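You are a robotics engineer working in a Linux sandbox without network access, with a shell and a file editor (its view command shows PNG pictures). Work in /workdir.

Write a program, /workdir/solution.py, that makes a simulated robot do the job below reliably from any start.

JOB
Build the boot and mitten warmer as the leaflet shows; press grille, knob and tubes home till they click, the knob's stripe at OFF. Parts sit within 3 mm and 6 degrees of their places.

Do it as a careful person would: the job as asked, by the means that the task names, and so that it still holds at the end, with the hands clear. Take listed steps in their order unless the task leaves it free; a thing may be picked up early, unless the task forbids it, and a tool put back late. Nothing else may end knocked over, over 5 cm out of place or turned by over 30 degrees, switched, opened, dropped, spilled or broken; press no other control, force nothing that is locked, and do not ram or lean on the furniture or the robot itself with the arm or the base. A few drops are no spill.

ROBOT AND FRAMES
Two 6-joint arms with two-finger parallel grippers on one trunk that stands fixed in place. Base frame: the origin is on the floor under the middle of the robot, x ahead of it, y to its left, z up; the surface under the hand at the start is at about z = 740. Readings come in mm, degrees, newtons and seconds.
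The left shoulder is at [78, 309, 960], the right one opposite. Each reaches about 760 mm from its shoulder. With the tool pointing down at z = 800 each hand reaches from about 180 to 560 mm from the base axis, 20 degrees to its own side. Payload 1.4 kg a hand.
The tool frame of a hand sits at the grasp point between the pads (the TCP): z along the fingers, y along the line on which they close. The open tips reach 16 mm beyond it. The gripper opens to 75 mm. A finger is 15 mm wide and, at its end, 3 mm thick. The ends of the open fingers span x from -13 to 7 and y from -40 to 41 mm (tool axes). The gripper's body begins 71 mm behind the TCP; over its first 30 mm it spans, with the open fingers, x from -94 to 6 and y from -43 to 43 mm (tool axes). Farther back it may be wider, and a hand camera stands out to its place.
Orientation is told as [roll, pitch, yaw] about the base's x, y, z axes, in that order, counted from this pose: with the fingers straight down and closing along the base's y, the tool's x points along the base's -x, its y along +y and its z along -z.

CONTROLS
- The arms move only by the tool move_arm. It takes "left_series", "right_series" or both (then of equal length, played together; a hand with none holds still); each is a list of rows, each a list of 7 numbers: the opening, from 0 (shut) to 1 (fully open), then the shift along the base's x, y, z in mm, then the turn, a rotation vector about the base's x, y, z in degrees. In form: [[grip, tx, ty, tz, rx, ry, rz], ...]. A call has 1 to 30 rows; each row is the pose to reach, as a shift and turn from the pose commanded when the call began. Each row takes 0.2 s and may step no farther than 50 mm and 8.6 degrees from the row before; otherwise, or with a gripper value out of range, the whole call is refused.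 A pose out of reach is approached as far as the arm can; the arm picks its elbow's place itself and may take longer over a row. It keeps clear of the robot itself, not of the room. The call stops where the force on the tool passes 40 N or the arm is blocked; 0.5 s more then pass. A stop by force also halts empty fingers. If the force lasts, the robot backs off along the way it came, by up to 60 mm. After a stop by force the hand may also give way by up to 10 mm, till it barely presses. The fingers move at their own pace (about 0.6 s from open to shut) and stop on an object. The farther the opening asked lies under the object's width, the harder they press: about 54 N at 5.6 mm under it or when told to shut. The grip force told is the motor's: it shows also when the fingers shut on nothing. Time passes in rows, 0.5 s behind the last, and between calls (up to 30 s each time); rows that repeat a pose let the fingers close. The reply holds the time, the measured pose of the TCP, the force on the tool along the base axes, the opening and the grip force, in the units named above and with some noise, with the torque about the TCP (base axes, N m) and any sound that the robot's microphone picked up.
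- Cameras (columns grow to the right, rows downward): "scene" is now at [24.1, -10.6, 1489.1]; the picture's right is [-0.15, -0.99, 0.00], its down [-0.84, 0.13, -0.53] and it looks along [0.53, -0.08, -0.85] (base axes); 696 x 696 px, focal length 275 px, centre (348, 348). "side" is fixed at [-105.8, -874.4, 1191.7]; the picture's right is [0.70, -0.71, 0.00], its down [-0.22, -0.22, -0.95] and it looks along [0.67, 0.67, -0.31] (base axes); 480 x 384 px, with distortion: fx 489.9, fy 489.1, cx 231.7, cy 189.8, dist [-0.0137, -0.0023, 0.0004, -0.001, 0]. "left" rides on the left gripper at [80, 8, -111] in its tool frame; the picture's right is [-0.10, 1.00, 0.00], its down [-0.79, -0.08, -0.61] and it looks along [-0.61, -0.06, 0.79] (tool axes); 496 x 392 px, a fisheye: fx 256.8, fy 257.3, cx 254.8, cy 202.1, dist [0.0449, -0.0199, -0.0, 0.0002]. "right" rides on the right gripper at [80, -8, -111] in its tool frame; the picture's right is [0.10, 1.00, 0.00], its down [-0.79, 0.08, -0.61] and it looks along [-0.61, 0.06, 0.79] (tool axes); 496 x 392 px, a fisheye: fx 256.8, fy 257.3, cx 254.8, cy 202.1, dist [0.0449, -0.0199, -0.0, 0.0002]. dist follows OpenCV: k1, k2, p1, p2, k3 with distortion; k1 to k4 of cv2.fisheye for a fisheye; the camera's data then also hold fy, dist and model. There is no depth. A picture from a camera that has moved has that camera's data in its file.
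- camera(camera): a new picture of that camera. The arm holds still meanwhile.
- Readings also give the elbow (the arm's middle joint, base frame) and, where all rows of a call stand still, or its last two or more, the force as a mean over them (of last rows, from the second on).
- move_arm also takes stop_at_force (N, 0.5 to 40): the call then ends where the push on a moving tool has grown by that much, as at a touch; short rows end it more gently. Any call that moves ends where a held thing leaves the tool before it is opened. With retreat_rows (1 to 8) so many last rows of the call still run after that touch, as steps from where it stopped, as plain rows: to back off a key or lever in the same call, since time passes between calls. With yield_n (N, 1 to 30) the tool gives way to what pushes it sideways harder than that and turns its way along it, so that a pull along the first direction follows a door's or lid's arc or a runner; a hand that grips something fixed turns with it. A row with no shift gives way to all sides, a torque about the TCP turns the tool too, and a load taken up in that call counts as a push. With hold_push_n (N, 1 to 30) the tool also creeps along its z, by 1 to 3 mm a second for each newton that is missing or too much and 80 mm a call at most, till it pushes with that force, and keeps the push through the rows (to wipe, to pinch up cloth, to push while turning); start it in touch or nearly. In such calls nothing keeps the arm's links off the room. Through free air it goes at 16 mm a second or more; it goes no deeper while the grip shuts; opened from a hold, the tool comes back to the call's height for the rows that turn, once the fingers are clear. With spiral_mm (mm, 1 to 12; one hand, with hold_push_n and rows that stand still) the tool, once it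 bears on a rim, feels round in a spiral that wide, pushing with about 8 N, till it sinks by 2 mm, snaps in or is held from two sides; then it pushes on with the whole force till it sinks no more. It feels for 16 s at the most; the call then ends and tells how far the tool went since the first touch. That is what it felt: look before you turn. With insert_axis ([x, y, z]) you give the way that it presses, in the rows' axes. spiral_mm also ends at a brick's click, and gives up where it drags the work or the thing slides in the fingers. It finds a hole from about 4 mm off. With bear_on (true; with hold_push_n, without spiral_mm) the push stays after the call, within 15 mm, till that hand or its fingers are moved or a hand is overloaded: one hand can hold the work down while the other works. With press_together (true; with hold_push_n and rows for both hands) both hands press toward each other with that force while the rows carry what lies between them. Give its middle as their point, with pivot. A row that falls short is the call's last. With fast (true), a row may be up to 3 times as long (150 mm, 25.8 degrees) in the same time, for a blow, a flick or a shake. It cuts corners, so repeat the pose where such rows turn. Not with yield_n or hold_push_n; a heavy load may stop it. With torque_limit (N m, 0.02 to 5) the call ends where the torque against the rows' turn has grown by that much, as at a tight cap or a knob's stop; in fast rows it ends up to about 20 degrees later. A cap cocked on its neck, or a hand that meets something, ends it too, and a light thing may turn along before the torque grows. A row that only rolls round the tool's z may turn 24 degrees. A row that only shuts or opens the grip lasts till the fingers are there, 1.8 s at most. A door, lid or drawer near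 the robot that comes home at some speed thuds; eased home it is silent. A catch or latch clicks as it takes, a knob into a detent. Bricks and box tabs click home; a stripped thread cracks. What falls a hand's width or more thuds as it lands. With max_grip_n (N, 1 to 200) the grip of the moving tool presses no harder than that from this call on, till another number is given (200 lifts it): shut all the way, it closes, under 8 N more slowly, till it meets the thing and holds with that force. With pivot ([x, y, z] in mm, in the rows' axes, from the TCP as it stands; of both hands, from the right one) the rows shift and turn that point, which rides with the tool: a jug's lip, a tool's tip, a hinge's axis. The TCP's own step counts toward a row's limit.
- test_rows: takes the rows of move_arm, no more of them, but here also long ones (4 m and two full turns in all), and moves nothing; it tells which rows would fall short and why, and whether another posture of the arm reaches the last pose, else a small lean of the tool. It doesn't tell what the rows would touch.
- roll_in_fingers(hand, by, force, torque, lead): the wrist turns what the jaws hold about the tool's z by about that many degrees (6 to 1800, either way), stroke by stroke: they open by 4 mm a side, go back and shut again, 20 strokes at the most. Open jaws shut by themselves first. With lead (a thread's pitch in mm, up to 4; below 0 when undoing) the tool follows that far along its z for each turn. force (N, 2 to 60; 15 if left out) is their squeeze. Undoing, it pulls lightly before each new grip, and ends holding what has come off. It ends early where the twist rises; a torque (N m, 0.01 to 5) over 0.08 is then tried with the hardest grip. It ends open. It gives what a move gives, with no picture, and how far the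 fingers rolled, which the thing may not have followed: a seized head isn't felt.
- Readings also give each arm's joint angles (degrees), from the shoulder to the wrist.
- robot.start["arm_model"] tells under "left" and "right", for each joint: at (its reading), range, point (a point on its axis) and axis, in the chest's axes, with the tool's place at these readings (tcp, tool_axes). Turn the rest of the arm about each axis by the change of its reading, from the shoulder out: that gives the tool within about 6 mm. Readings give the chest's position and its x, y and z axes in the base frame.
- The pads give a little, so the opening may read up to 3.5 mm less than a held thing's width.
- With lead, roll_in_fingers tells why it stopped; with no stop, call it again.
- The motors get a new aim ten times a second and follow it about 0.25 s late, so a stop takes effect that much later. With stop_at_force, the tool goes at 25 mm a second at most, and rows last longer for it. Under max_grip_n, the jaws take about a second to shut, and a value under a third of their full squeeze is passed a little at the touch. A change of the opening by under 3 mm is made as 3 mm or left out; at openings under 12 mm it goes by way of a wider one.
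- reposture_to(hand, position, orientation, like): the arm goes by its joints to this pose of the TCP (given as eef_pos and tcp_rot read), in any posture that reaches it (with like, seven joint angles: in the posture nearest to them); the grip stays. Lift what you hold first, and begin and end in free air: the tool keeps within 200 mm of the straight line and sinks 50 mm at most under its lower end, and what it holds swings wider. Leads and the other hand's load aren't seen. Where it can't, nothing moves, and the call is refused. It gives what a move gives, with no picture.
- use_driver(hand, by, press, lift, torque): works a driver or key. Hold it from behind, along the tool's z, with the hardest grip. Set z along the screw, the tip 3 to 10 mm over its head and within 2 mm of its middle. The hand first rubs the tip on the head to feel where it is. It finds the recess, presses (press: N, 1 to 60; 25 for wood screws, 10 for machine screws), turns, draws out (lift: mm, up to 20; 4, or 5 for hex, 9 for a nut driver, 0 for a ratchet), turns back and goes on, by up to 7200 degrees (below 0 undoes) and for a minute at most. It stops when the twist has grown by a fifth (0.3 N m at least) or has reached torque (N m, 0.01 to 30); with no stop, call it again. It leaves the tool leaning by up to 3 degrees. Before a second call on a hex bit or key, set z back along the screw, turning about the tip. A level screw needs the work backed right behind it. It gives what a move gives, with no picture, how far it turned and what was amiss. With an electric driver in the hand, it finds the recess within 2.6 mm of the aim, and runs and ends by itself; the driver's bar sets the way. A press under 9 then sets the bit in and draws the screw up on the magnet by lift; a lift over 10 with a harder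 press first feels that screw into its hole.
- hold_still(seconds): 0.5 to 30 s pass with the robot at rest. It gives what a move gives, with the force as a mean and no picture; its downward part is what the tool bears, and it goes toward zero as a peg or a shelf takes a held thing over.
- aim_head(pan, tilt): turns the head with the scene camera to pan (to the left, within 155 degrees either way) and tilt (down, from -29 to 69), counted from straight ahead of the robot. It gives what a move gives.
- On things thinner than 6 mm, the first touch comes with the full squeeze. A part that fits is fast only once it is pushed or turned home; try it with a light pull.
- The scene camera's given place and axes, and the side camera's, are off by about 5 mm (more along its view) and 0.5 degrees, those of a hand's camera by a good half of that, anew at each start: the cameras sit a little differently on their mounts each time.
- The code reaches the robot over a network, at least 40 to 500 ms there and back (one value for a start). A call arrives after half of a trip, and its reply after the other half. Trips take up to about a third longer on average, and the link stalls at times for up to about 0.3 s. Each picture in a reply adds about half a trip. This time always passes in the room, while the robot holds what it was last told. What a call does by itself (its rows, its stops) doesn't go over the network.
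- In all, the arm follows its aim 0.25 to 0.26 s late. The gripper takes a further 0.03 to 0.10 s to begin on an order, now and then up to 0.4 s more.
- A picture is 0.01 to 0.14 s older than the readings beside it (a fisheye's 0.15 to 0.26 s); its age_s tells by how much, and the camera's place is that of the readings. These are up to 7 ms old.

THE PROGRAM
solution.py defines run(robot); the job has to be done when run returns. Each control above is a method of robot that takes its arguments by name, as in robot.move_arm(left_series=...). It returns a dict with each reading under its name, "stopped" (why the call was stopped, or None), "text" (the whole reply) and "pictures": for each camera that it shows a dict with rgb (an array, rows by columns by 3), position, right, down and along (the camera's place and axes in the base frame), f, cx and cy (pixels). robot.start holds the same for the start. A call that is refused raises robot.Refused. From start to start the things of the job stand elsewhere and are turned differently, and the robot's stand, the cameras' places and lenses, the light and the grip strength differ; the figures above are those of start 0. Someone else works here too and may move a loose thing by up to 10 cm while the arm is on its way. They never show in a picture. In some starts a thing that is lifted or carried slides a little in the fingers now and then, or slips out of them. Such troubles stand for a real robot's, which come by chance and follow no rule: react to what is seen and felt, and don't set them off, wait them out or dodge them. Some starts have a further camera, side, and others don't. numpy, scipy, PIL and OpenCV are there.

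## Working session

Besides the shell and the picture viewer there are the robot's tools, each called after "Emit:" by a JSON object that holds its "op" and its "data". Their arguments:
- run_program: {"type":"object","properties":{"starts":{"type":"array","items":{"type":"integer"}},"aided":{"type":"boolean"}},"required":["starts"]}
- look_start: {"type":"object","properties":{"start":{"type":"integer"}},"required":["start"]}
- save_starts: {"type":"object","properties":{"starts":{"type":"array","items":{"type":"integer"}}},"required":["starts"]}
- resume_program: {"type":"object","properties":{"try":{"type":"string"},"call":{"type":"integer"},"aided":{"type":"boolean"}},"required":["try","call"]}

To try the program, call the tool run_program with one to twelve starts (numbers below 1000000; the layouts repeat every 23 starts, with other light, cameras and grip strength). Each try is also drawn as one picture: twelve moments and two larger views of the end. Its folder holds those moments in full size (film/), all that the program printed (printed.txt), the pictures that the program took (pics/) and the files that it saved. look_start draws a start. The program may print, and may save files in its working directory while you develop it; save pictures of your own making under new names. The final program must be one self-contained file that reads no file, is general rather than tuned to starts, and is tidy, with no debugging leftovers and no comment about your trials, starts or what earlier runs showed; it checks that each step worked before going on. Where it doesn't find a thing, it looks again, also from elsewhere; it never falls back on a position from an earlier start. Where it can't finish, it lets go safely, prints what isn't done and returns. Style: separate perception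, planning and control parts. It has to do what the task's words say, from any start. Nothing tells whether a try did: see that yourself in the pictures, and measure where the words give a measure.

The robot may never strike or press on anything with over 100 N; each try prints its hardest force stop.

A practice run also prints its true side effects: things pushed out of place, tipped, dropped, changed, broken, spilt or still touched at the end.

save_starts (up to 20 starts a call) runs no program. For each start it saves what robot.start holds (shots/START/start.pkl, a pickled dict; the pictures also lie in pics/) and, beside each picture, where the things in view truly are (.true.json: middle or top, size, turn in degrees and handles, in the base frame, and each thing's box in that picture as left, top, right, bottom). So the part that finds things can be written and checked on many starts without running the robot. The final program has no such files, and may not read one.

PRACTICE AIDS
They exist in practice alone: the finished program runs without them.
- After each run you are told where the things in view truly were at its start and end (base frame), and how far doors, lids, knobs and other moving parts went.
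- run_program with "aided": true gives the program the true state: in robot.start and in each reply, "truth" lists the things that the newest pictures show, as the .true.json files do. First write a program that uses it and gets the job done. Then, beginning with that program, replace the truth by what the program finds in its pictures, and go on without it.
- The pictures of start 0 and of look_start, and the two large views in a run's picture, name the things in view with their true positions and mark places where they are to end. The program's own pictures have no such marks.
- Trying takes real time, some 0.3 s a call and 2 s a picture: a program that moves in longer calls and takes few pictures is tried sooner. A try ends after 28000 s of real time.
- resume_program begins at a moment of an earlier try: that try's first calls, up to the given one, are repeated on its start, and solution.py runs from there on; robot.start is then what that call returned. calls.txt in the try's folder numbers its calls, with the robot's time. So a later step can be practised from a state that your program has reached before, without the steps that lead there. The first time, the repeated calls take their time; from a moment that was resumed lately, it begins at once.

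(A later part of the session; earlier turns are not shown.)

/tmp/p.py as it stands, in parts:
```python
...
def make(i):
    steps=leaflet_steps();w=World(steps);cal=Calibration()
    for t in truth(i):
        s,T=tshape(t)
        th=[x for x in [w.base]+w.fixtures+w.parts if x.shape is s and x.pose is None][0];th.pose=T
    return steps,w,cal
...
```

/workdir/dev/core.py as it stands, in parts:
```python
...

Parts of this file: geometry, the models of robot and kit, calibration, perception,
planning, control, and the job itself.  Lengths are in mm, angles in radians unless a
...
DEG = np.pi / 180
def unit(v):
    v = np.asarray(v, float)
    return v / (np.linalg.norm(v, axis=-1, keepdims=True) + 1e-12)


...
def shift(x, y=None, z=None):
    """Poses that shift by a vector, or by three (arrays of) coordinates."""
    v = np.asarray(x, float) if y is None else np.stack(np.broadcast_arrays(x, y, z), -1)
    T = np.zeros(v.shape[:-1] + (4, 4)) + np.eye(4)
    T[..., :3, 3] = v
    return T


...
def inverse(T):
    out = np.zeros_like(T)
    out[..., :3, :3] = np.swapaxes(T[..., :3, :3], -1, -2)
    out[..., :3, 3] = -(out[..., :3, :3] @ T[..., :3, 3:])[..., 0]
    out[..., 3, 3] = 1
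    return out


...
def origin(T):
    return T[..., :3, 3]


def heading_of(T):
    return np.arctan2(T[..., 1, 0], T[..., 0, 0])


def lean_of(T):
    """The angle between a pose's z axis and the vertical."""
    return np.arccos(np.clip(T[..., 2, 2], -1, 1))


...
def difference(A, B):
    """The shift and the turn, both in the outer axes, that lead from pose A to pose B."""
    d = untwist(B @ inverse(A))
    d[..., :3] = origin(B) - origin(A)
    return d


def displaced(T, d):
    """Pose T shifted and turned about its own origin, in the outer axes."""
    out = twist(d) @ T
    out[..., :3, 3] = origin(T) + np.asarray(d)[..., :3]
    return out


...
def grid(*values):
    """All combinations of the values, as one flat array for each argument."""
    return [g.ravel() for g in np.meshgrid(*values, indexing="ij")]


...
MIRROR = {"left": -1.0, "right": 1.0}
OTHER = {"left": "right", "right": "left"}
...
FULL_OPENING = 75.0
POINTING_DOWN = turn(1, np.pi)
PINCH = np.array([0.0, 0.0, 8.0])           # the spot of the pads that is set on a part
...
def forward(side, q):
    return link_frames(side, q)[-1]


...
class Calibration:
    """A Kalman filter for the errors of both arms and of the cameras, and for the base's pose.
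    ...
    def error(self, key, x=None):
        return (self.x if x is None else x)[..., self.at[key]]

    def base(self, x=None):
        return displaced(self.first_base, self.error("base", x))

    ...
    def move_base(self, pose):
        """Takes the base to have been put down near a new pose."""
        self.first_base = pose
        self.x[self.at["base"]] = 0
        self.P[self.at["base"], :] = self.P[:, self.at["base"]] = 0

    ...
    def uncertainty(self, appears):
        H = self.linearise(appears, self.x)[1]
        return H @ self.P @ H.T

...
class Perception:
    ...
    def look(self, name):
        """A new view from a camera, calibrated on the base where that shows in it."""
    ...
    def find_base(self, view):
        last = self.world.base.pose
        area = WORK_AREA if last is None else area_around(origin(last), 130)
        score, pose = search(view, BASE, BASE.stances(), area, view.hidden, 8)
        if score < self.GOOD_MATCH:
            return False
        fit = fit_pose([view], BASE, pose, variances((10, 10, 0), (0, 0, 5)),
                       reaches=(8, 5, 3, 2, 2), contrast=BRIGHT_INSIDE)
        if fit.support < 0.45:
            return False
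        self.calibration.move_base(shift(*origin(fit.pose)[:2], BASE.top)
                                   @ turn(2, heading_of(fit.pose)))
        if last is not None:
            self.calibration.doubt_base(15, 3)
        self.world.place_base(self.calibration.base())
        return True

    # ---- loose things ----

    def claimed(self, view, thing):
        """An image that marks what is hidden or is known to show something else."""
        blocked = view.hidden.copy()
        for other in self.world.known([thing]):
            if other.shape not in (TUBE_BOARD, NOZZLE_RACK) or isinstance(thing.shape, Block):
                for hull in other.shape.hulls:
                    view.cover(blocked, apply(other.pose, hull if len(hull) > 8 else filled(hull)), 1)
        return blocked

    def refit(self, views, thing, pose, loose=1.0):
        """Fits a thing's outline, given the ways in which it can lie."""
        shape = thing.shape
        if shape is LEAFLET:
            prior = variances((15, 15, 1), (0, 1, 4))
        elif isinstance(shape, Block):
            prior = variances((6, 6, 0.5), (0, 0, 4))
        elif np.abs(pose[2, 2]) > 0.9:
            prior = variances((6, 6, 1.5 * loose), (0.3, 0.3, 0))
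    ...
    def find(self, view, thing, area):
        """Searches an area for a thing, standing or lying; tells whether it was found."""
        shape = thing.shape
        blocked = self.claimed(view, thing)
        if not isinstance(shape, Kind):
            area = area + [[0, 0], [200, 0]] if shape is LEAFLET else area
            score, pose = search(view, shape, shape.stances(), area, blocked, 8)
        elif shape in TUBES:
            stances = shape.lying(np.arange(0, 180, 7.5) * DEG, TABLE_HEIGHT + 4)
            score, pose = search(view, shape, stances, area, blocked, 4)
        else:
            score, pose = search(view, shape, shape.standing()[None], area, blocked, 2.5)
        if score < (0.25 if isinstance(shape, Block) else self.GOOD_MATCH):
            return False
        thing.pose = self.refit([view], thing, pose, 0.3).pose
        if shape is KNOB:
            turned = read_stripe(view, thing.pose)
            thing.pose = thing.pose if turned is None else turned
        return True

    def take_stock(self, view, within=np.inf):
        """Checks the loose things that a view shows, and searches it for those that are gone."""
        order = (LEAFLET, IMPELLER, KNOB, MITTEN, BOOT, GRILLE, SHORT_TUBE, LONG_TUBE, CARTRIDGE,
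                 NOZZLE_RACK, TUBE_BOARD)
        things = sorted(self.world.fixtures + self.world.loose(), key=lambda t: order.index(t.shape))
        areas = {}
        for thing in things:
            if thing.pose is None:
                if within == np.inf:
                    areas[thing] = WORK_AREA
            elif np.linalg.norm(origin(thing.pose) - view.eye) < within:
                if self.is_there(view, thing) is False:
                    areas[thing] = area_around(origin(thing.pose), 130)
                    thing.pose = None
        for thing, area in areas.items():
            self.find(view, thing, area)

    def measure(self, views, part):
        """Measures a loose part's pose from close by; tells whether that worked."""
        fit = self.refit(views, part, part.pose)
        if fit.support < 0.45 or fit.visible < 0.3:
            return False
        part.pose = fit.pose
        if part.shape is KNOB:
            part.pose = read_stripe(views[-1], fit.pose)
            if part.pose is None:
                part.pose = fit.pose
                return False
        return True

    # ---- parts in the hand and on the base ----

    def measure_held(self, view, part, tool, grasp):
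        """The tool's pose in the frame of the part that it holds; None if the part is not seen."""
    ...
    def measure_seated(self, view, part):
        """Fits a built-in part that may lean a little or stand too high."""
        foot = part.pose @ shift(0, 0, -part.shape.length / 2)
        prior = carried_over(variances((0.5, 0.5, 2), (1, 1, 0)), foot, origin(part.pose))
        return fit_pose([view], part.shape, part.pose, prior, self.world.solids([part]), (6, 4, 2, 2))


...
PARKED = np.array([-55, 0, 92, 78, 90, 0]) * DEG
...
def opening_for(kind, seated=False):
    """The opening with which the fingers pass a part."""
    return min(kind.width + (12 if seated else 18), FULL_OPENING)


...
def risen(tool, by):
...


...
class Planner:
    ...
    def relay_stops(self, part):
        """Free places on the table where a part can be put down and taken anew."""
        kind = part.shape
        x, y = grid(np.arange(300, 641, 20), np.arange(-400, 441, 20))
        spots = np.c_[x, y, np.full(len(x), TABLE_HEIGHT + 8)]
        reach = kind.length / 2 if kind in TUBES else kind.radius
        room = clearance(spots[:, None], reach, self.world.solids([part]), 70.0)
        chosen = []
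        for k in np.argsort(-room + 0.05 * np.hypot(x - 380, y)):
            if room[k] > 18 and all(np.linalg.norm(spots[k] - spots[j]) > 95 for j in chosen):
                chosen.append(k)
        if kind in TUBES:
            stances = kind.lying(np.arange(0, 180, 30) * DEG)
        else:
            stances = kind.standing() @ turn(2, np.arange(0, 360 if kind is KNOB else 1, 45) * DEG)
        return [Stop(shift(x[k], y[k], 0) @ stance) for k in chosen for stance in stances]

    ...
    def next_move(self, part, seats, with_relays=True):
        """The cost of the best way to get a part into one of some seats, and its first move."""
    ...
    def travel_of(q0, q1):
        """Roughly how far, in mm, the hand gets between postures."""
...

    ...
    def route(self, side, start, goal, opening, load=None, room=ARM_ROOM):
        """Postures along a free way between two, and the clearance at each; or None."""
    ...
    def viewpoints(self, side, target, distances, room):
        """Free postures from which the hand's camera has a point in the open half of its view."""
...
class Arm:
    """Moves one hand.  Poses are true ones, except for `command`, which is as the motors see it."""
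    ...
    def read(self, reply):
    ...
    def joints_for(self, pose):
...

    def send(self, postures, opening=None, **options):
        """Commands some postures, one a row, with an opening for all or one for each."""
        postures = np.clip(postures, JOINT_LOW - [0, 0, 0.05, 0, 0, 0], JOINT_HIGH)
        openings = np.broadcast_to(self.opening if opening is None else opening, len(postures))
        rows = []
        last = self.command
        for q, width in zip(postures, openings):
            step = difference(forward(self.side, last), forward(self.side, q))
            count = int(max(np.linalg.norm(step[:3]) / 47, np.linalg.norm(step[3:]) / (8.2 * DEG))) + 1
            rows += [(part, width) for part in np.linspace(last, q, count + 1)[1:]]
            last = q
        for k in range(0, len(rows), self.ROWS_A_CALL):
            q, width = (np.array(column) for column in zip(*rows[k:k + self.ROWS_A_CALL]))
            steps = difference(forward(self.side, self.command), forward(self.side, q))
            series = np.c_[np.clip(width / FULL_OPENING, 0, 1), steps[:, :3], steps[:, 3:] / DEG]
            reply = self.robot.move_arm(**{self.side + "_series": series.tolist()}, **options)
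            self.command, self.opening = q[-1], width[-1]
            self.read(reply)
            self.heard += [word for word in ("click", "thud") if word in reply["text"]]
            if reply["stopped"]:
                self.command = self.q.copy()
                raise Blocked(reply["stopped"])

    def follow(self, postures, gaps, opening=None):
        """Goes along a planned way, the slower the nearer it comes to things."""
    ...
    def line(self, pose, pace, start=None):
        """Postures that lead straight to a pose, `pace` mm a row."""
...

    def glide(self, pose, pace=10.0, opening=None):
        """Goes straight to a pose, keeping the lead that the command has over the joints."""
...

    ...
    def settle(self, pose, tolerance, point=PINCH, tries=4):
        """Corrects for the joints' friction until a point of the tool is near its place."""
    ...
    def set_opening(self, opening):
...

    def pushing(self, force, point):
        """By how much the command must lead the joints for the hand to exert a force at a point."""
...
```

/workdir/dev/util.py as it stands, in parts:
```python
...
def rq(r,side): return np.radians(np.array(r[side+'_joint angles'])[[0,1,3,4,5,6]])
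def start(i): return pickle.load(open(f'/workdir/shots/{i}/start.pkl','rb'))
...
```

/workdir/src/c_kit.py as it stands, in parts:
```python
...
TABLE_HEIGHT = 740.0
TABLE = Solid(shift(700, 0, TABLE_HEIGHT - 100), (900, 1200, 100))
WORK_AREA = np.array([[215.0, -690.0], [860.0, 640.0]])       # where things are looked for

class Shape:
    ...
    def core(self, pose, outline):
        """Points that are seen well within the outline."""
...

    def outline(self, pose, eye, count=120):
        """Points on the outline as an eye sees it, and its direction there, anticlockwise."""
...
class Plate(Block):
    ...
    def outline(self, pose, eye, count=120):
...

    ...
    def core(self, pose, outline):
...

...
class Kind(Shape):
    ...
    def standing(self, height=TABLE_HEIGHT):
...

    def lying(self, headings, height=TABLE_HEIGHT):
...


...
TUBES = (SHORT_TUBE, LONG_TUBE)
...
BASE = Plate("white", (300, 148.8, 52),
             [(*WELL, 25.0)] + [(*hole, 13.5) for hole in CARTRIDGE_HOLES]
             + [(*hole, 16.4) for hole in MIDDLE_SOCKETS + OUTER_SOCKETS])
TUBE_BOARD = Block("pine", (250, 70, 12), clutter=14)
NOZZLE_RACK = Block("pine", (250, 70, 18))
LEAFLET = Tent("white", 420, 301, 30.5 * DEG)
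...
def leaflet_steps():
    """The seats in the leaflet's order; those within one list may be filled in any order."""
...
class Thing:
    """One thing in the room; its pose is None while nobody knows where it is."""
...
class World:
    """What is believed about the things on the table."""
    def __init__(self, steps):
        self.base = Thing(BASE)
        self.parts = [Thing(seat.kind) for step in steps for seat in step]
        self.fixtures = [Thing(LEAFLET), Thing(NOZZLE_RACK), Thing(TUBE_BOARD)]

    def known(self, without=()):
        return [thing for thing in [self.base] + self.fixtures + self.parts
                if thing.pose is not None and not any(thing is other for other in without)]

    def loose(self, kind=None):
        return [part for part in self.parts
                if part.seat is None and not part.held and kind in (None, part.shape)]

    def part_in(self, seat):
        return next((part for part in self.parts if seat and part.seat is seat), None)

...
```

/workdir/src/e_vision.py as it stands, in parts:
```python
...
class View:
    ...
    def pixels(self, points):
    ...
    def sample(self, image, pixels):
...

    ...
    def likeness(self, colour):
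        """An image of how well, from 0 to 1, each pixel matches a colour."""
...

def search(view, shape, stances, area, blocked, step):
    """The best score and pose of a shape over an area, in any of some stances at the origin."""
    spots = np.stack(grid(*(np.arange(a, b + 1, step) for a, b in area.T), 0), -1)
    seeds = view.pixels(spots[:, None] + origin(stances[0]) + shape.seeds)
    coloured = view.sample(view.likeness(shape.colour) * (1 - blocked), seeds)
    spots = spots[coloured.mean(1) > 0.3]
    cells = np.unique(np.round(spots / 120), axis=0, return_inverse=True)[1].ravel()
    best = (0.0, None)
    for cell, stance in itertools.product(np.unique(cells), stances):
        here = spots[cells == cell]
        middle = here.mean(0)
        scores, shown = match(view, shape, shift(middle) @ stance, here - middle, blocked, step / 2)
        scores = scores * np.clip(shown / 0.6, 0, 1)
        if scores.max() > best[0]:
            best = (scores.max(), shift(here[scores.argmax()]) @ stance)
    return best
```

View /workdir/view/a.png

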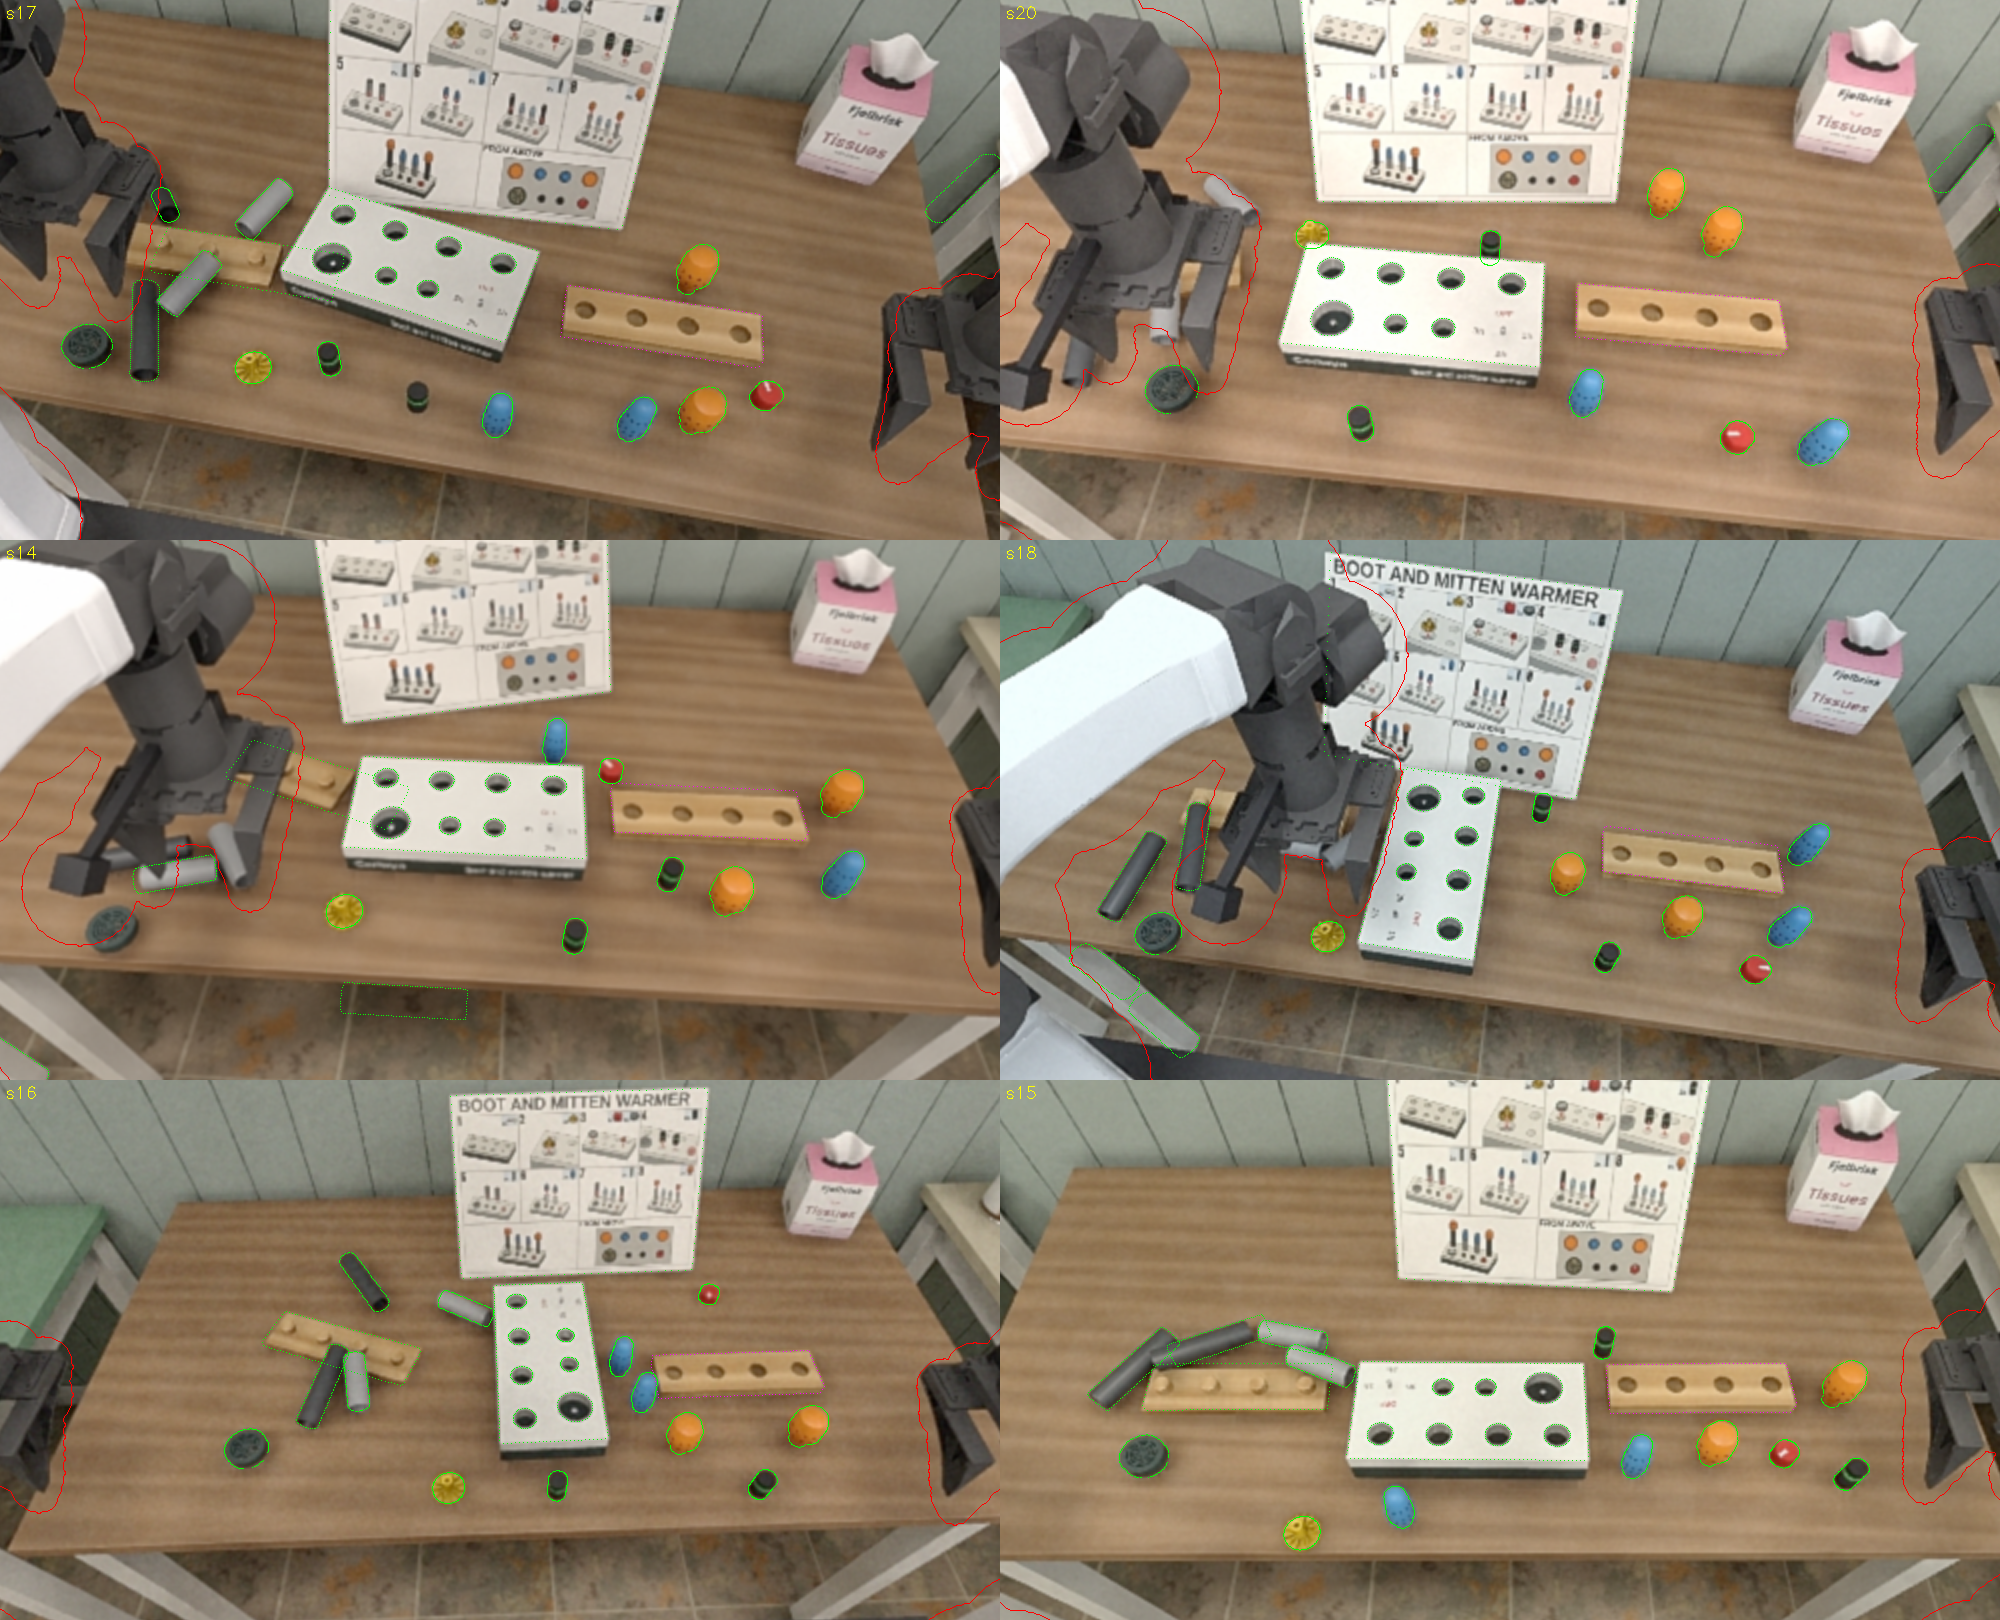

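```bash
cd /workdir; python - <<'E'
s=open('src/e_vision.py').read()
s=s.replace('''def search(view, shape, stances, area, blocked, step):
    """The best score and pose of a shape over an area, in any of some stances at the origin."""
    spots = np.stack(grid(*(np.arange(a, b + 1, step) for a, b in area.T), 0), -1)
''','''def search(view, shape, stances, spots, blocked, step):
    """The best score and pose of a shape at spots a step apart, in stances given at the origin."""
''')
open('src/e_vision.py','w').write(s)
s=open('src/c_kit.py').read()
s=s.replace("WORK_AREA = np.array([[215.0, -690.0], [860.0, 640.0]])       # where things are looked for","WORK_AREA = np.array([[180.0, -760.0], [1000.0, 760.0]])      # where things are looked for")
s=s.replace('''        self.fixtures = [Thing(LEAFLET), Thing(NOZZLE_RACK), Thing(TUBE_BOARD)]
''','''        self.fixtures = [Thing(LEAFLET), Thing(NOZZLE_RACK), Thing(TUBE_BOARD)]
        self.table_edge = None          # corners of the table top, anticlockwise

    def spots(self, area, step, inset=0.0):
        """A grid over an area (two corners) of the table, at height 0."""
        spots = np.stack(grid(*(np.arange(a, b + 1, step) for a, b in area.T), 0), -1)
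        if self.table_edge is not None:
            for a, b in zip(self.table_edge, np.roll(self.table_edge, -1, 0)):
                spots = spots[(spots[:, :2] - a) @ unit([a[1] - b[1], b[0] - a[0]]) > inset]
        return spots
''')
open('src/c_kit.py','w').write(s)
s=open('src/f_perception.py').read()
s=s.replace("search(view, BASE, BASE.stances(), area, view.hidden, 8)","search(view, BASE, BASE.stances(), self.world.spots(area, 8), view.hidden, 8)")
a=s.index("        blocked = self.claimed(view, thing)\n        if not isinstance");b=s.index("        if score < (0.25 if")
s=s[:a]+'''        if not isinstance(shape, Kind):
            stances, step = shape.stances(), 8
        elif shape in TUBES:
            stances, step = shape.lying(np.arange(0, 180, 7.5) * DEG, TABLE_HEIGHT + 4), 4
        else:
            stances, step = shape.standing()[None], 2.5
        score, pose = search(view, shape, stances, self.world.spots(area, step, 8),
                             self.claimed(view, thing), step)
'''+s[b:]
s=s.replace('''    # ---- loose things ----
''','''    # ---- loose things ----

    def find_table(self, view):
        spots = np.stack(np.meshgrid(*(np.arange(a, b, 5) for a, b in WORK_AREA.T), TABLE_HEIGHT), -1)
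        wood = view.sample(view.likeness("table") * (1 - view.hidden), view.pixels(spots[:, :, 0]))
        wood = cv2.morphologyEx(np.uint8(wood > 0.6), cv2.MORPH_OPEN, np.ones((7, 7)))
        _, labels, stats, _ = cv2.connectedComponentsWithStats(wood)
        large = 1 + np.flatnonzero(stats[1:, cv2.CC_STAT_AREA] > 1000)
        points = np.float32(spots[np.isin(labels, large)][:, 0, :2])
        if len(points):
            self.world.table_edge = cv2.approxPolyDP(cv2.convexHull(points), 6, True)[:, 0]
''')
s=s.replace('''            self.find(view, thing, area)

''','''            self.find(view, thing, area)
        self.tell_boards_apart(view)

    def tell_boards_apart(self, view):
        """The two boards look alike from afar; the tubes' one is the one nearer to them."""
        boards = [thing for thing in self.world.fixtures if thing.shape is not LEAFLET]
        tubes = [origin(part.pose) for part in self.world.loose()
                 if part.shape in TUBES and part.pose is not None]
        if len(tubes) == 4 and all(board.pose is not None for board in boards):
            boards.sort(key=lambda board: np.linalg.norm(origin(board.pose) - np.mean(tubes, 0)))
            for board, shape in zip(boards, (TUBE_BOARD, NOZZLE_RACK)):
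                if board.shape is not shape:
                    board.pose, board.shape = shift(0, 0, shape.top - board.shape.top) @ board.pose, shape
                    board.pose = self.refit([view], board, board.pose).pose

''')
open('src/f_perception.py','w').write(s)
s=open('src/g_planning.py').read()
s=s.replace('''        x, y = grid(np.arange(300, 641, 20), np.arange(-400, 441, 20))
        spots = np.c_[x, y, np.full(len(x), TABLE_HEIGHT + 8)]
        reach = kind.length / 2 if kind in TUBES else kind.radius
''','''        reach = kind.length / 2 if kind in TUBES else kind.radius
        spots = self.world.spots(np.array([[280, -400], [640, 440]]), 20, reach + 35)
        spots[:, 2] = TABLE_HEIGHT + 8
        x, y = spots[:, :2].T
''')
open('src/g_planning.py','w').write(s)
E
cat > src/i_job.py <<'E'


# ======================================================================================
# The job
# ======================================================================================

class Setback(Exception):
    """A step did not work, and can be tried again."""


class Builder:
    def __init__(self, robot):
        self.steps = leaflet_steps()
        self.world = World(self.steps)
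        self.calibration = Calibration()
        self.arms = {side: Arm(robot, side, self.calibration) for side in MIRROR}
        self.eyes = Perception(robot, self.arms, self.world, self.calibration)
        self.planner = Planner(self.world, self.calibration)

    # ---- getting about ----

    def travel(self, arm, goal, opening=None, load=None):
        """Takes an arm to a posture, the other one being out of the way."""
        other = self.arms[OTHER[arm.side]]
        if goal is not PARKED:
            self.park(other)
        width = arm.width if opening is None else max(opening, arm.width)
        way = self.planner.route(arm.side, arm.q, goal, width, load)
        if way is None:
            raise Setback("no free way for the arm")
        arm.follow(*way, opening)

    def park(self, arm):
        if np.abs(arm.q - PARKED).max() > 5 * DEG:
            self.travel(arm, PARKED)

    def survey(self):
        for arm in self.arms.values():
            self.park(arm)
        view = self.eyes.look("scene")
        self.eyes.find_table(view)
        self.eyes.take_stock(view)

    def calibrate(self, arm):
        """Looks at the base from the postures in which the arm is least well known."""
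        side = arm.side
        centre = origin(self.world.base.pose)
        postures = self.planner.viewpoints(side, centre, (250, 330), 55)

        def doubt(q):
            covariance = self.calibration.uncertainty(partial(self.calibration.tool, side, q, 0))
            return np.trace(covariance[:3, :3]) + 200 ** 2 * np.trace(covariance[3:, 3:])

        middle = np.median(postures, 0)
        posture = min(postures, key=lambda q: self.planner.travel_of(q, middle))
        for _ in range(5):
            self.travel(arm, posture, FULL_OPENING)
            self.eyes.look(side)
            posture = max(postures, key=doubt)

    # ---- taking a part ----

    def pick(self, part, move):
        arm = self.arms[move.side]
        opening = opening_for(part.shape)
        part.pose = move.start
        self.travel(arm, arm.joints_for(risen(part.pose @ move.grasp, Planner.LOOK_RISE)), opening)
        view = self.eyes.look(arm.side)
        self.eyes.take_stock(view, 330)
        if part.pose is None or not self.eyes.measure([view], part):
            raise Setback("the part is not where it was")
        tool = part.pose @ move.grasp
        arm.glide(risen(tool, 15))
        arm.settle(risen(tool, 15), 1.5)
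        arm.glide(tool, 5)
        arm.settle(tool, 1.0)
        grasp = inverse(part.pose) @ arm.tool()
        arm.set_opening(0)
        part.held = True
        centred = inverse(grasp)
        centred = shift(0, -centred[1, 3], 0) @ centred
        arm.glide(risen(arm.tool(), Planner.LOOK_RISE), 8)
        return inverse(centred)
E
python build.py
cat > dev/harness.py <<'E'


# ---------------- development harness ----------------
import pickle,time,sys,traceback
np.set_printoptions(precision=1,suppress=True,linewidth=220)
class Spy:
    def __init__(s,robot):
        s.robot=robot;s.start=robot.start;s.Refused=robot.Refused;s.n=0;s.f=open('calls.pkl','wb');pickle.dump(('start',{},robot.start),s.f);s.clock=0;s.last=robot.start
    def __getattr__(s,name):
        def call(**kw):
            r=getattr(s.robot,name)(**kw);s.n+=1;pickle.dump((name,kw,r),s.f);s.f.flush()
            if 'clock' in r: s.clock=r['clock'];s.last=r
            if name=='move_arm' and (r['stopped'] or 'sound' in r['text'].lower() or 'click' in r['text'] or 'thud' in r['text']):
                print('   TEXT',s.n,r['stopped'],[l for l in r['text'].split('\n') if not l.startswith(('left_','right_','chest','head','clock'))])
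            return r
        return call
FITS=[]
_fit=fit_pose
def fit_pose(views,shape,start,prior,*a,**k):
    f=_fit(views,shape,start,prior,*a,**k)
    FITS.append((views[-1],shape,start,f,views[-1].pose.copy()));return f
def flush(spy,tag):
    by={}
    for v,*rest in FITS: by.setdefault(id(v),(v,[]))[1].append(rest)
    for j,(v,l) in enumerate(by.values()):
        im=cv2.resize((255*(np.clip(v.rgb,0,255)/255.)**.75).astype(np.uint8)[:,:,::-1],None,fx=2,fy=2,interpolation=cv2.INTER_CUBIC);keep=v.pose
        for shape,st,f,pose in l:
            v.pose=pose
            for T,col in ((st,(0,0,255)),(f.pose,(0,255,0))):
                for u in v.pixels(shape.outline(T,v.eye)[0]):
                    if abs(u).max()<3000: cv2.circle(im,tuple(int(x) for x in np.round((u+.5)*2-.5)),0,col,-1)
            print(f"   fit {getattr(shape,'name',type(shape).__name__)} sup {f.support:.2f} vis {f.visible:.2f} moved",difference(st,f.pose)*[1,1,1,57.3,57.3,57.3])
        v.pose=keep
        cv2.imwrite(f'v{spy.n:03d}_{j}_{tag}.jpg',im if v.fisheye is None else im[::-1,::-1],[1,90])
    FITS.clear()
def show(T): return f"{origin(T)} lean {lean_of(T)/DEG:.1f} hd {heading_of(T)/DEG:.0f}"
def save(b,spy):
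    r=[a.robot for a in b.arms.values()]
    for o in (*b.arms.values(),b.eyes): o.robot=None
    state=dict(cal=b.calibration.__dict__,arms={s:{k:v for k,v in a.__dict__.items() if k!='calibration'} for s,a in b.arms.items()},colours=b.eyes.table_colours,fl=b.eyes.finger_looks,edge=b.world.table_edge)
    seats=[s for st in b.steps for s in st]
    state['things']=[(t.pose,seats.index(t.seat) if t.seat else None,t.shape is TUBE_BOARD) for t in [b.world.base]+b.world.fixtures+b.world.parts]
    pickle.dump(state,open(f'state{spy.n}.pkl','wb'))
    for o in (*b.arms.values(),b.eyes): o.robot=spy
def load(b,spy,f):
    st=pickle.load(open(f,'rb'));b.calibration.__dict__.update(st['cal'])
    for s,a in b.arms.items(): a.__dict__.update(st['arms'][s]);a.robot=spy
    b.eyes.table_colours=st['colours'];b.eyes.finger_looks=st['fl'];b.world.table_edge=st['edge'];seats=[s for x in b.steps for s in x]
    for t,(pose,seat,board) in zip([b.world.base]+b.world.fixtures+b.world.parts,st['things']):
        t.pose=pose;t.seat=None if seat is None else seats[seat]
        if t.shape in (TUBE_BOARD,NOZZLE_RACK): t.shape=TUBE_BOARD if board else NOZZLE_RACK
E
cat > dev/exp1.py <<'E'

def insert(b,spy,arm,part,move,grasp):
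    seat=move.seat;kind=part.shape;foot=shift(0,0,-kind.length/2)
    goal=move.goal;spin=inverse(b.world.goal(seat))@goal
    def G(): return b.world.goal(seat)@spin
    def at(h): return shift(0,0,seat.depth+h)@G()@grasp
    def rep(tag):
        P=arm.tool()@inverse(grasp);d=difference(shift(0,0,seat.depth)@G()@foot,P@foot)
        print(f'  {tag} n{spy.n} t{spy.clock:.0f} foot',d[:3],'rot',d[3:]/DEG,'F',arm.force,'w',arm.width,'lead',(arm.command-arm.q)/DEG);return d
    b.travel(arm,arm.joints_for(at(12)),None,(part,grasp))
    for h in (4,2.5):
        v=b.eyes.look(arm.side)
        g=b.eyes.measure_held(v,part,arm.tool(),grasp)
        if seat.on:
            c=b.world.part_in(seat.on);part.pose=arm.tool()@inverse(g if g is not None else grasp);f=b.eyes.measure_seated(v,c)
            if f.support>.5: c.pose=f.pose
        flush(spy,'held')
        if g is None: print('NOT SEEN IN HAND')
        else:
            print('  in hand change',difference(inverse(grasp),inverse(g))*[1,1,1,57.3,57.3,57.3]);grasp=g
        rep('looked')
        pt=origin(inverse(grasp)@foot)
        arm.glide(at(h),4);rep('glided');arm.settle(at(h),.5,pt,5);rep('settled')
    lead=arm.lead();h=2.5;last=at(h)
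    def down(to,pace=1.5):
        nonlocal h,last
        arm.send(arm.line(at(to),pace,last)+lead);h=to;last=at(to);return rep(f'down {to:.1f}')
    d=down(-3);d=down(-7)
    if d[2]>-2.2:
        q0=arm.q.copy();pt=origin(arm.tool()@inverse(grasp)@foot);T0=arm.tool()
        aim=shift(-d[0],-d[1],0)@T0
        for rad in (2,3.5,5,6.5,8,10):
            for half in (0,1):
                a=(np.arange(1,6)/5+half)*np.pi
                arm.send(arm.joints_for(shift(rad*np.cos(a),rad*np.sin(a),0*a)@aim)+arm.pushing([0,0,-3.5],pt));d=rep(f'spiral {rad}')
                if d[2]<-2.5: break
            if d[2]<-2.5: break
        if d[2]>-2.5: print('NOT IN');arm.glide(at(10));return False
        last=arm.tool();lead=0*lead;h=d[2]
    while h>-seat.depth-3:
        d=down(h-5,2.5)
        if d[2]>h+7: break
    arm.heard.clear()
    for F in ((3,6,9,12,16,20,25,30) if seat.clicks else (3,6,10)):
        pt=origin(arm.tool()@inverse(grasp)@foot);T=shift(0,0,d[2]+seat.depth)@G()@grasp
        arm.send(np.linspace(arm.command,arm.joints_for(T)+arm.pushing([0,0,-F],pt),4)[1:]);d=rep(f'press {F}')
        if arm.heard: break
    arm.send(np.linspace(arm.command,arm.q,4)[1:]);d=rep('eased')
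    arm.set_opening(opening_for(kind,True));rep('opened')
    part.held=False;part.seat=seat;part.pose=G()
    arm.glide(risen(arm.tool(),seat.depth+12),6)
    v=b.eyes.look(arm.side);f=b.eyes.measure_seated(v,part);flush(spy,'seated')
    return True
def putdown(b,spy,arm,part,move,grasp):
    b.travel(arm,arm.joints_for(risen(move.goal@grasp,25)),None,(part,grasp))
    v=b.eyes.look(arm.side);g=b.eyes.measure_held(v,part,arm.tool(),grasp);flush(spy,'relay')
    if g is not None: grasp=g
    T=move.goal@grasp;arm.glide(risen(T,4),6);arm.settle(risen(T,3),1);arm.glide(risen(T,-2),2)
    part.pose=arm.tool()@inverse(grasp);print('  put down',show(part.pose));part.pose=move.goal
    arm.set_opening(opening_for(part.shape));part.held=False;arm.glide(risen(T,30),8)
def run(robot):
    spy=Spy(robot);b=Builder(spy);t0=time.time()
    b.survey();flush(spy,'survey')
    for t in b.world.known(): print(getattr(t.shape,'name',t.shape.colour),show(t.pose))
    for arm in b.arms.values():
        b.calibrate(arm);flush(spy,'cal')
        for k in Calibration.ARM_ERRORS: print(k,b.calibration.error((arm.side,k))*(np.array([1,1,1,57.3,57.3,57.3]) if k in('mount','tool','camera','wander') else 57.3))
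    for step in b.steps:
        seats=list(step);fails=0
        while seats and fails<3:
            save(b,spy)
            parts=[p for p in b.world.loose(seats[0].kind) if p.pose is not None]
            if not parts: print('none');break
            (c,m),p=min(((b.planner.next_move(p,seats),p) for p in parts),key=lambda x:x[0][0])
            if m is None: print('no plan',p.shape.name);break
            print(f'== n{spy.n} t{spy.clock:.0f} real {time.time()-t0:.0f}',p.shape.name,m.side,'cost',round(c,1),'lean',180-lean_of(m.start@m.grasp)/DEG,180-lean_of(m.goal@m.grasp)/DEG,'pinch',origin(m.grasp@shift(PINCH)),m.seat and m.seat.spot)
            arm=b.arms[m.side]
            try:
                g=b.pick(p,m);flush(spy,'pick');print('  width',arm.width,'part',show(p.pose))
                if abs(arm.width-p.shape.width)>6: print('BAD GRIP');return
                if m.seat:
                    if not insert(b,spy,arm,p,m,g): return
                    seats.remove(m.seat)
                else: putdown(b,spy,arm,p,m,g)
            except Setback as e:
                flush(spy,'setback');print('SETBACK',e);fails+=1
                if p.held: return
                b.survey();flush(spy,'survey')
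        if seats and step[0].kind in TUBES: break
    print('real',time.time()-t0)
E
cat > build.py <<'E'
import glob,sys
src=''.join(open(f).read() for f in sorted(glob.glob('/workdir/src/[a-z]_*.py')))
open('/workdir/dev/core.py','w').write(src)
if len(sys.argv)>1:
    extra='' if sys.argv[1]=='final' else ''.join(open(f).read() for f in ['/workdir/dev/harness.py']+sys.argv[1:])
    open('/workdir/solution.py','w').write(src+extra)
E
python build.py dev/exp1.py
cat > /tmp/m.py <<'E'
import sys; sys.path.insert(0,'/workdir/dev')
from util import *
sys.path.insert(0,'/tmp');from p import make
class Rob:
    def __init__(s,st): s.start=st;s.T={k:forward(k,rq(st,k)) for k in MIRROR};s.r=dict(st);s.t=0
    def move_arm(s,**kw):
        for k in MIRROR:
            if k+'_series' in kw:
                rows=np.array(kw[k+'_series']);s.t+=.2*len(rows)+.7
                s.T[k]=displaced(s.T[k],rows[-1,1:]*[1,1,1,DEG,DEG,DEG]);s.r[k+'_eef_pos']=origin(s.T[k]);s.r[k+'_tcp_rot']=Rotation.from_matrix((s.T[k]@POINTING_DOWN)[:3,:3]).as_euler('xyz',True)
        s.r.update(text='',stopped=None);return s.r
for i in (0,11,7):
    r=Rob(start(i));b=Builder(r);st,w,cal=make(i)
    for a,c in zip([b.world.base]+b.world.fixtures+b.world.parts,[w.base]+w.fixtures+w.parts): a.pose=c.pose
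    b.eyes.look=lambda s:print(s,b.arms[s].q/DEG,origin(b.arms[s].tool()),r.t)
    t=time.time()
    for a in b.arms.values(): b.park(a)
    for a in b.arms.values(): print(len(b.planner.viewpoints(a.side,origin(w.base.pose),(250,330),55)));b.calibrate(a)
    print(time.time()-t)
E
python /tmp/m.py; python /tmp/s.py 21 | cut -c1-200
```

```text
81
left [37.9  45.95 62.02 42.83 88.97 -1.85] [483.16 -29.82 886.16] 8.900000000000002
left [ 40.78  54.99  43.31  61.91  99.63 100.26] [486.42 -85.67 899.11] 12.200000000000003
left [ 40.78  54.99  43.31  61.91  99.63 100.26] [486.42 -85.67 899.11] 13.100000000000003
left [ 40.78  54.99  43.31  61.91  99.63 100.26] [486.42 -85.67 899.11] 14.000000000000004
left [ 40.78  54.99  43.31  61.91  99.63 100.26] [486.42 -85.67 899.11] 14.900000000000004
125
right [25.47 26.5  74.88 60.59 91.56  5.23] [ 439.83 -120.72  959.34] 22.300000000000004
right [ 29.03  32.65  81.91  47.28 102.24 108.26] [491.75 -55.28 899.43] 25.600000000000005
right [ 29.03  32.65  81.91  47.28 102.24 108.26] [491.75 -55.28 899.43] 26.500000000000004
right [ 29.03  32.65  81.91  47.28 102.24 108.26] [491.75 -55.28 899.43] 27.400000000000002
right [ 29.03  32.65  81.91  47.28 102.24 108.26] [491.75 -55.28 899.43] 28.3
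0.5786826610565186
43
left [24.77 36.91 71.64 36.62 85.56 31.16] [528.4   46.06 925.33] 7.9
left [ 23.24  60.4   39.27  47.48  76.88 -58.06] [620.2   56.47 881.03] 11.0
left [ 23.24  60.4   39.27  47.48  76.88 -58.06] [620.2   56.47 881.03] 11.9
left [ 23.24  60.4   39.27  47.48  76.88 -58.06] [620.2   56.47 881.03] 12.8
left [ 23.24  60.4   39.27  47.48  76.88 -58.06] [620.2   56.47 881.03] 13.700000000000001
46
right [27.3  48.09 66.01 25.86 94.59  5.59] [581.4  -42.5  870.15] 22.300000000000004
right [ 21.44  57.91  44.03  45.61  75.91 -59.74] [621.15 -74.25 880.75] 24.600000000000005
right [ 21.44  57.91  44.03  45.61  75.91 -59.74] [621.15 -74.25 880.75] 25.500000000000004
right [ 21.44  57.91  44.03  45.61  75.91 -59.74] [621.15 -74.25 880.75] 26.400000000000002
right [ 21.44  57.91  44.03  45.61  75.91 -59.74] [621.15 -74.25 880.75] 27.3
0.32185888290405273
134
left [ 37.58  14.04 106.1   43.26  83.55 -21.63] [338.13  83.75 898.15] 8.9
left [ 49.3   35.05  74.98  74.82 106.03 110.  ] [335.24  -9.16 898.16] 12.8
left [ 49.3   35.05  74.98  74.82 106.03 110.  ] [335.24  -9.16 898.16] 13.700000000000001
left [ 49.3   35.05  74.98  74.82 106.03 110.  ] [335.24  -9.16 898.16] 14.600000000000001
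left [ 49.3   35.05  74.98  74.82 106.03 110.  ] [335.24  -9.16 898.16] 15.500000000000002
109
right [ 45.85  23.8   92.86  45.88  85.94 -13.45] [338.35 -12.29 897.95] 22.900000000000002
right [ 48.72  43.37  59.53  78.13  95.65 108.92] [346.05  62.19 906.25] 26.800000000000004
right [ 48.72  43.37  59.53  78.13  95.65 108.92] [346.05  62.19 906.25] 27.700000000000003
right [ 48.72  43.37  59.53  78.13  95.65 108.92] [346.05  62.19 906.25] 28.6
right [ 48.72  43.37  59.53  78.13  95.65 108.92] [346.05  62.19 906.25] 29.5
0.6350538730621338
21 8s True impe:1 gril:2 knob:8/96 cart:4 cart:4 shor:3/8 shor:2/11 mitt:6 mitt:4 long:4/2 long:0/1 boot:6 boot:6 bloc:4 bloc:8
```

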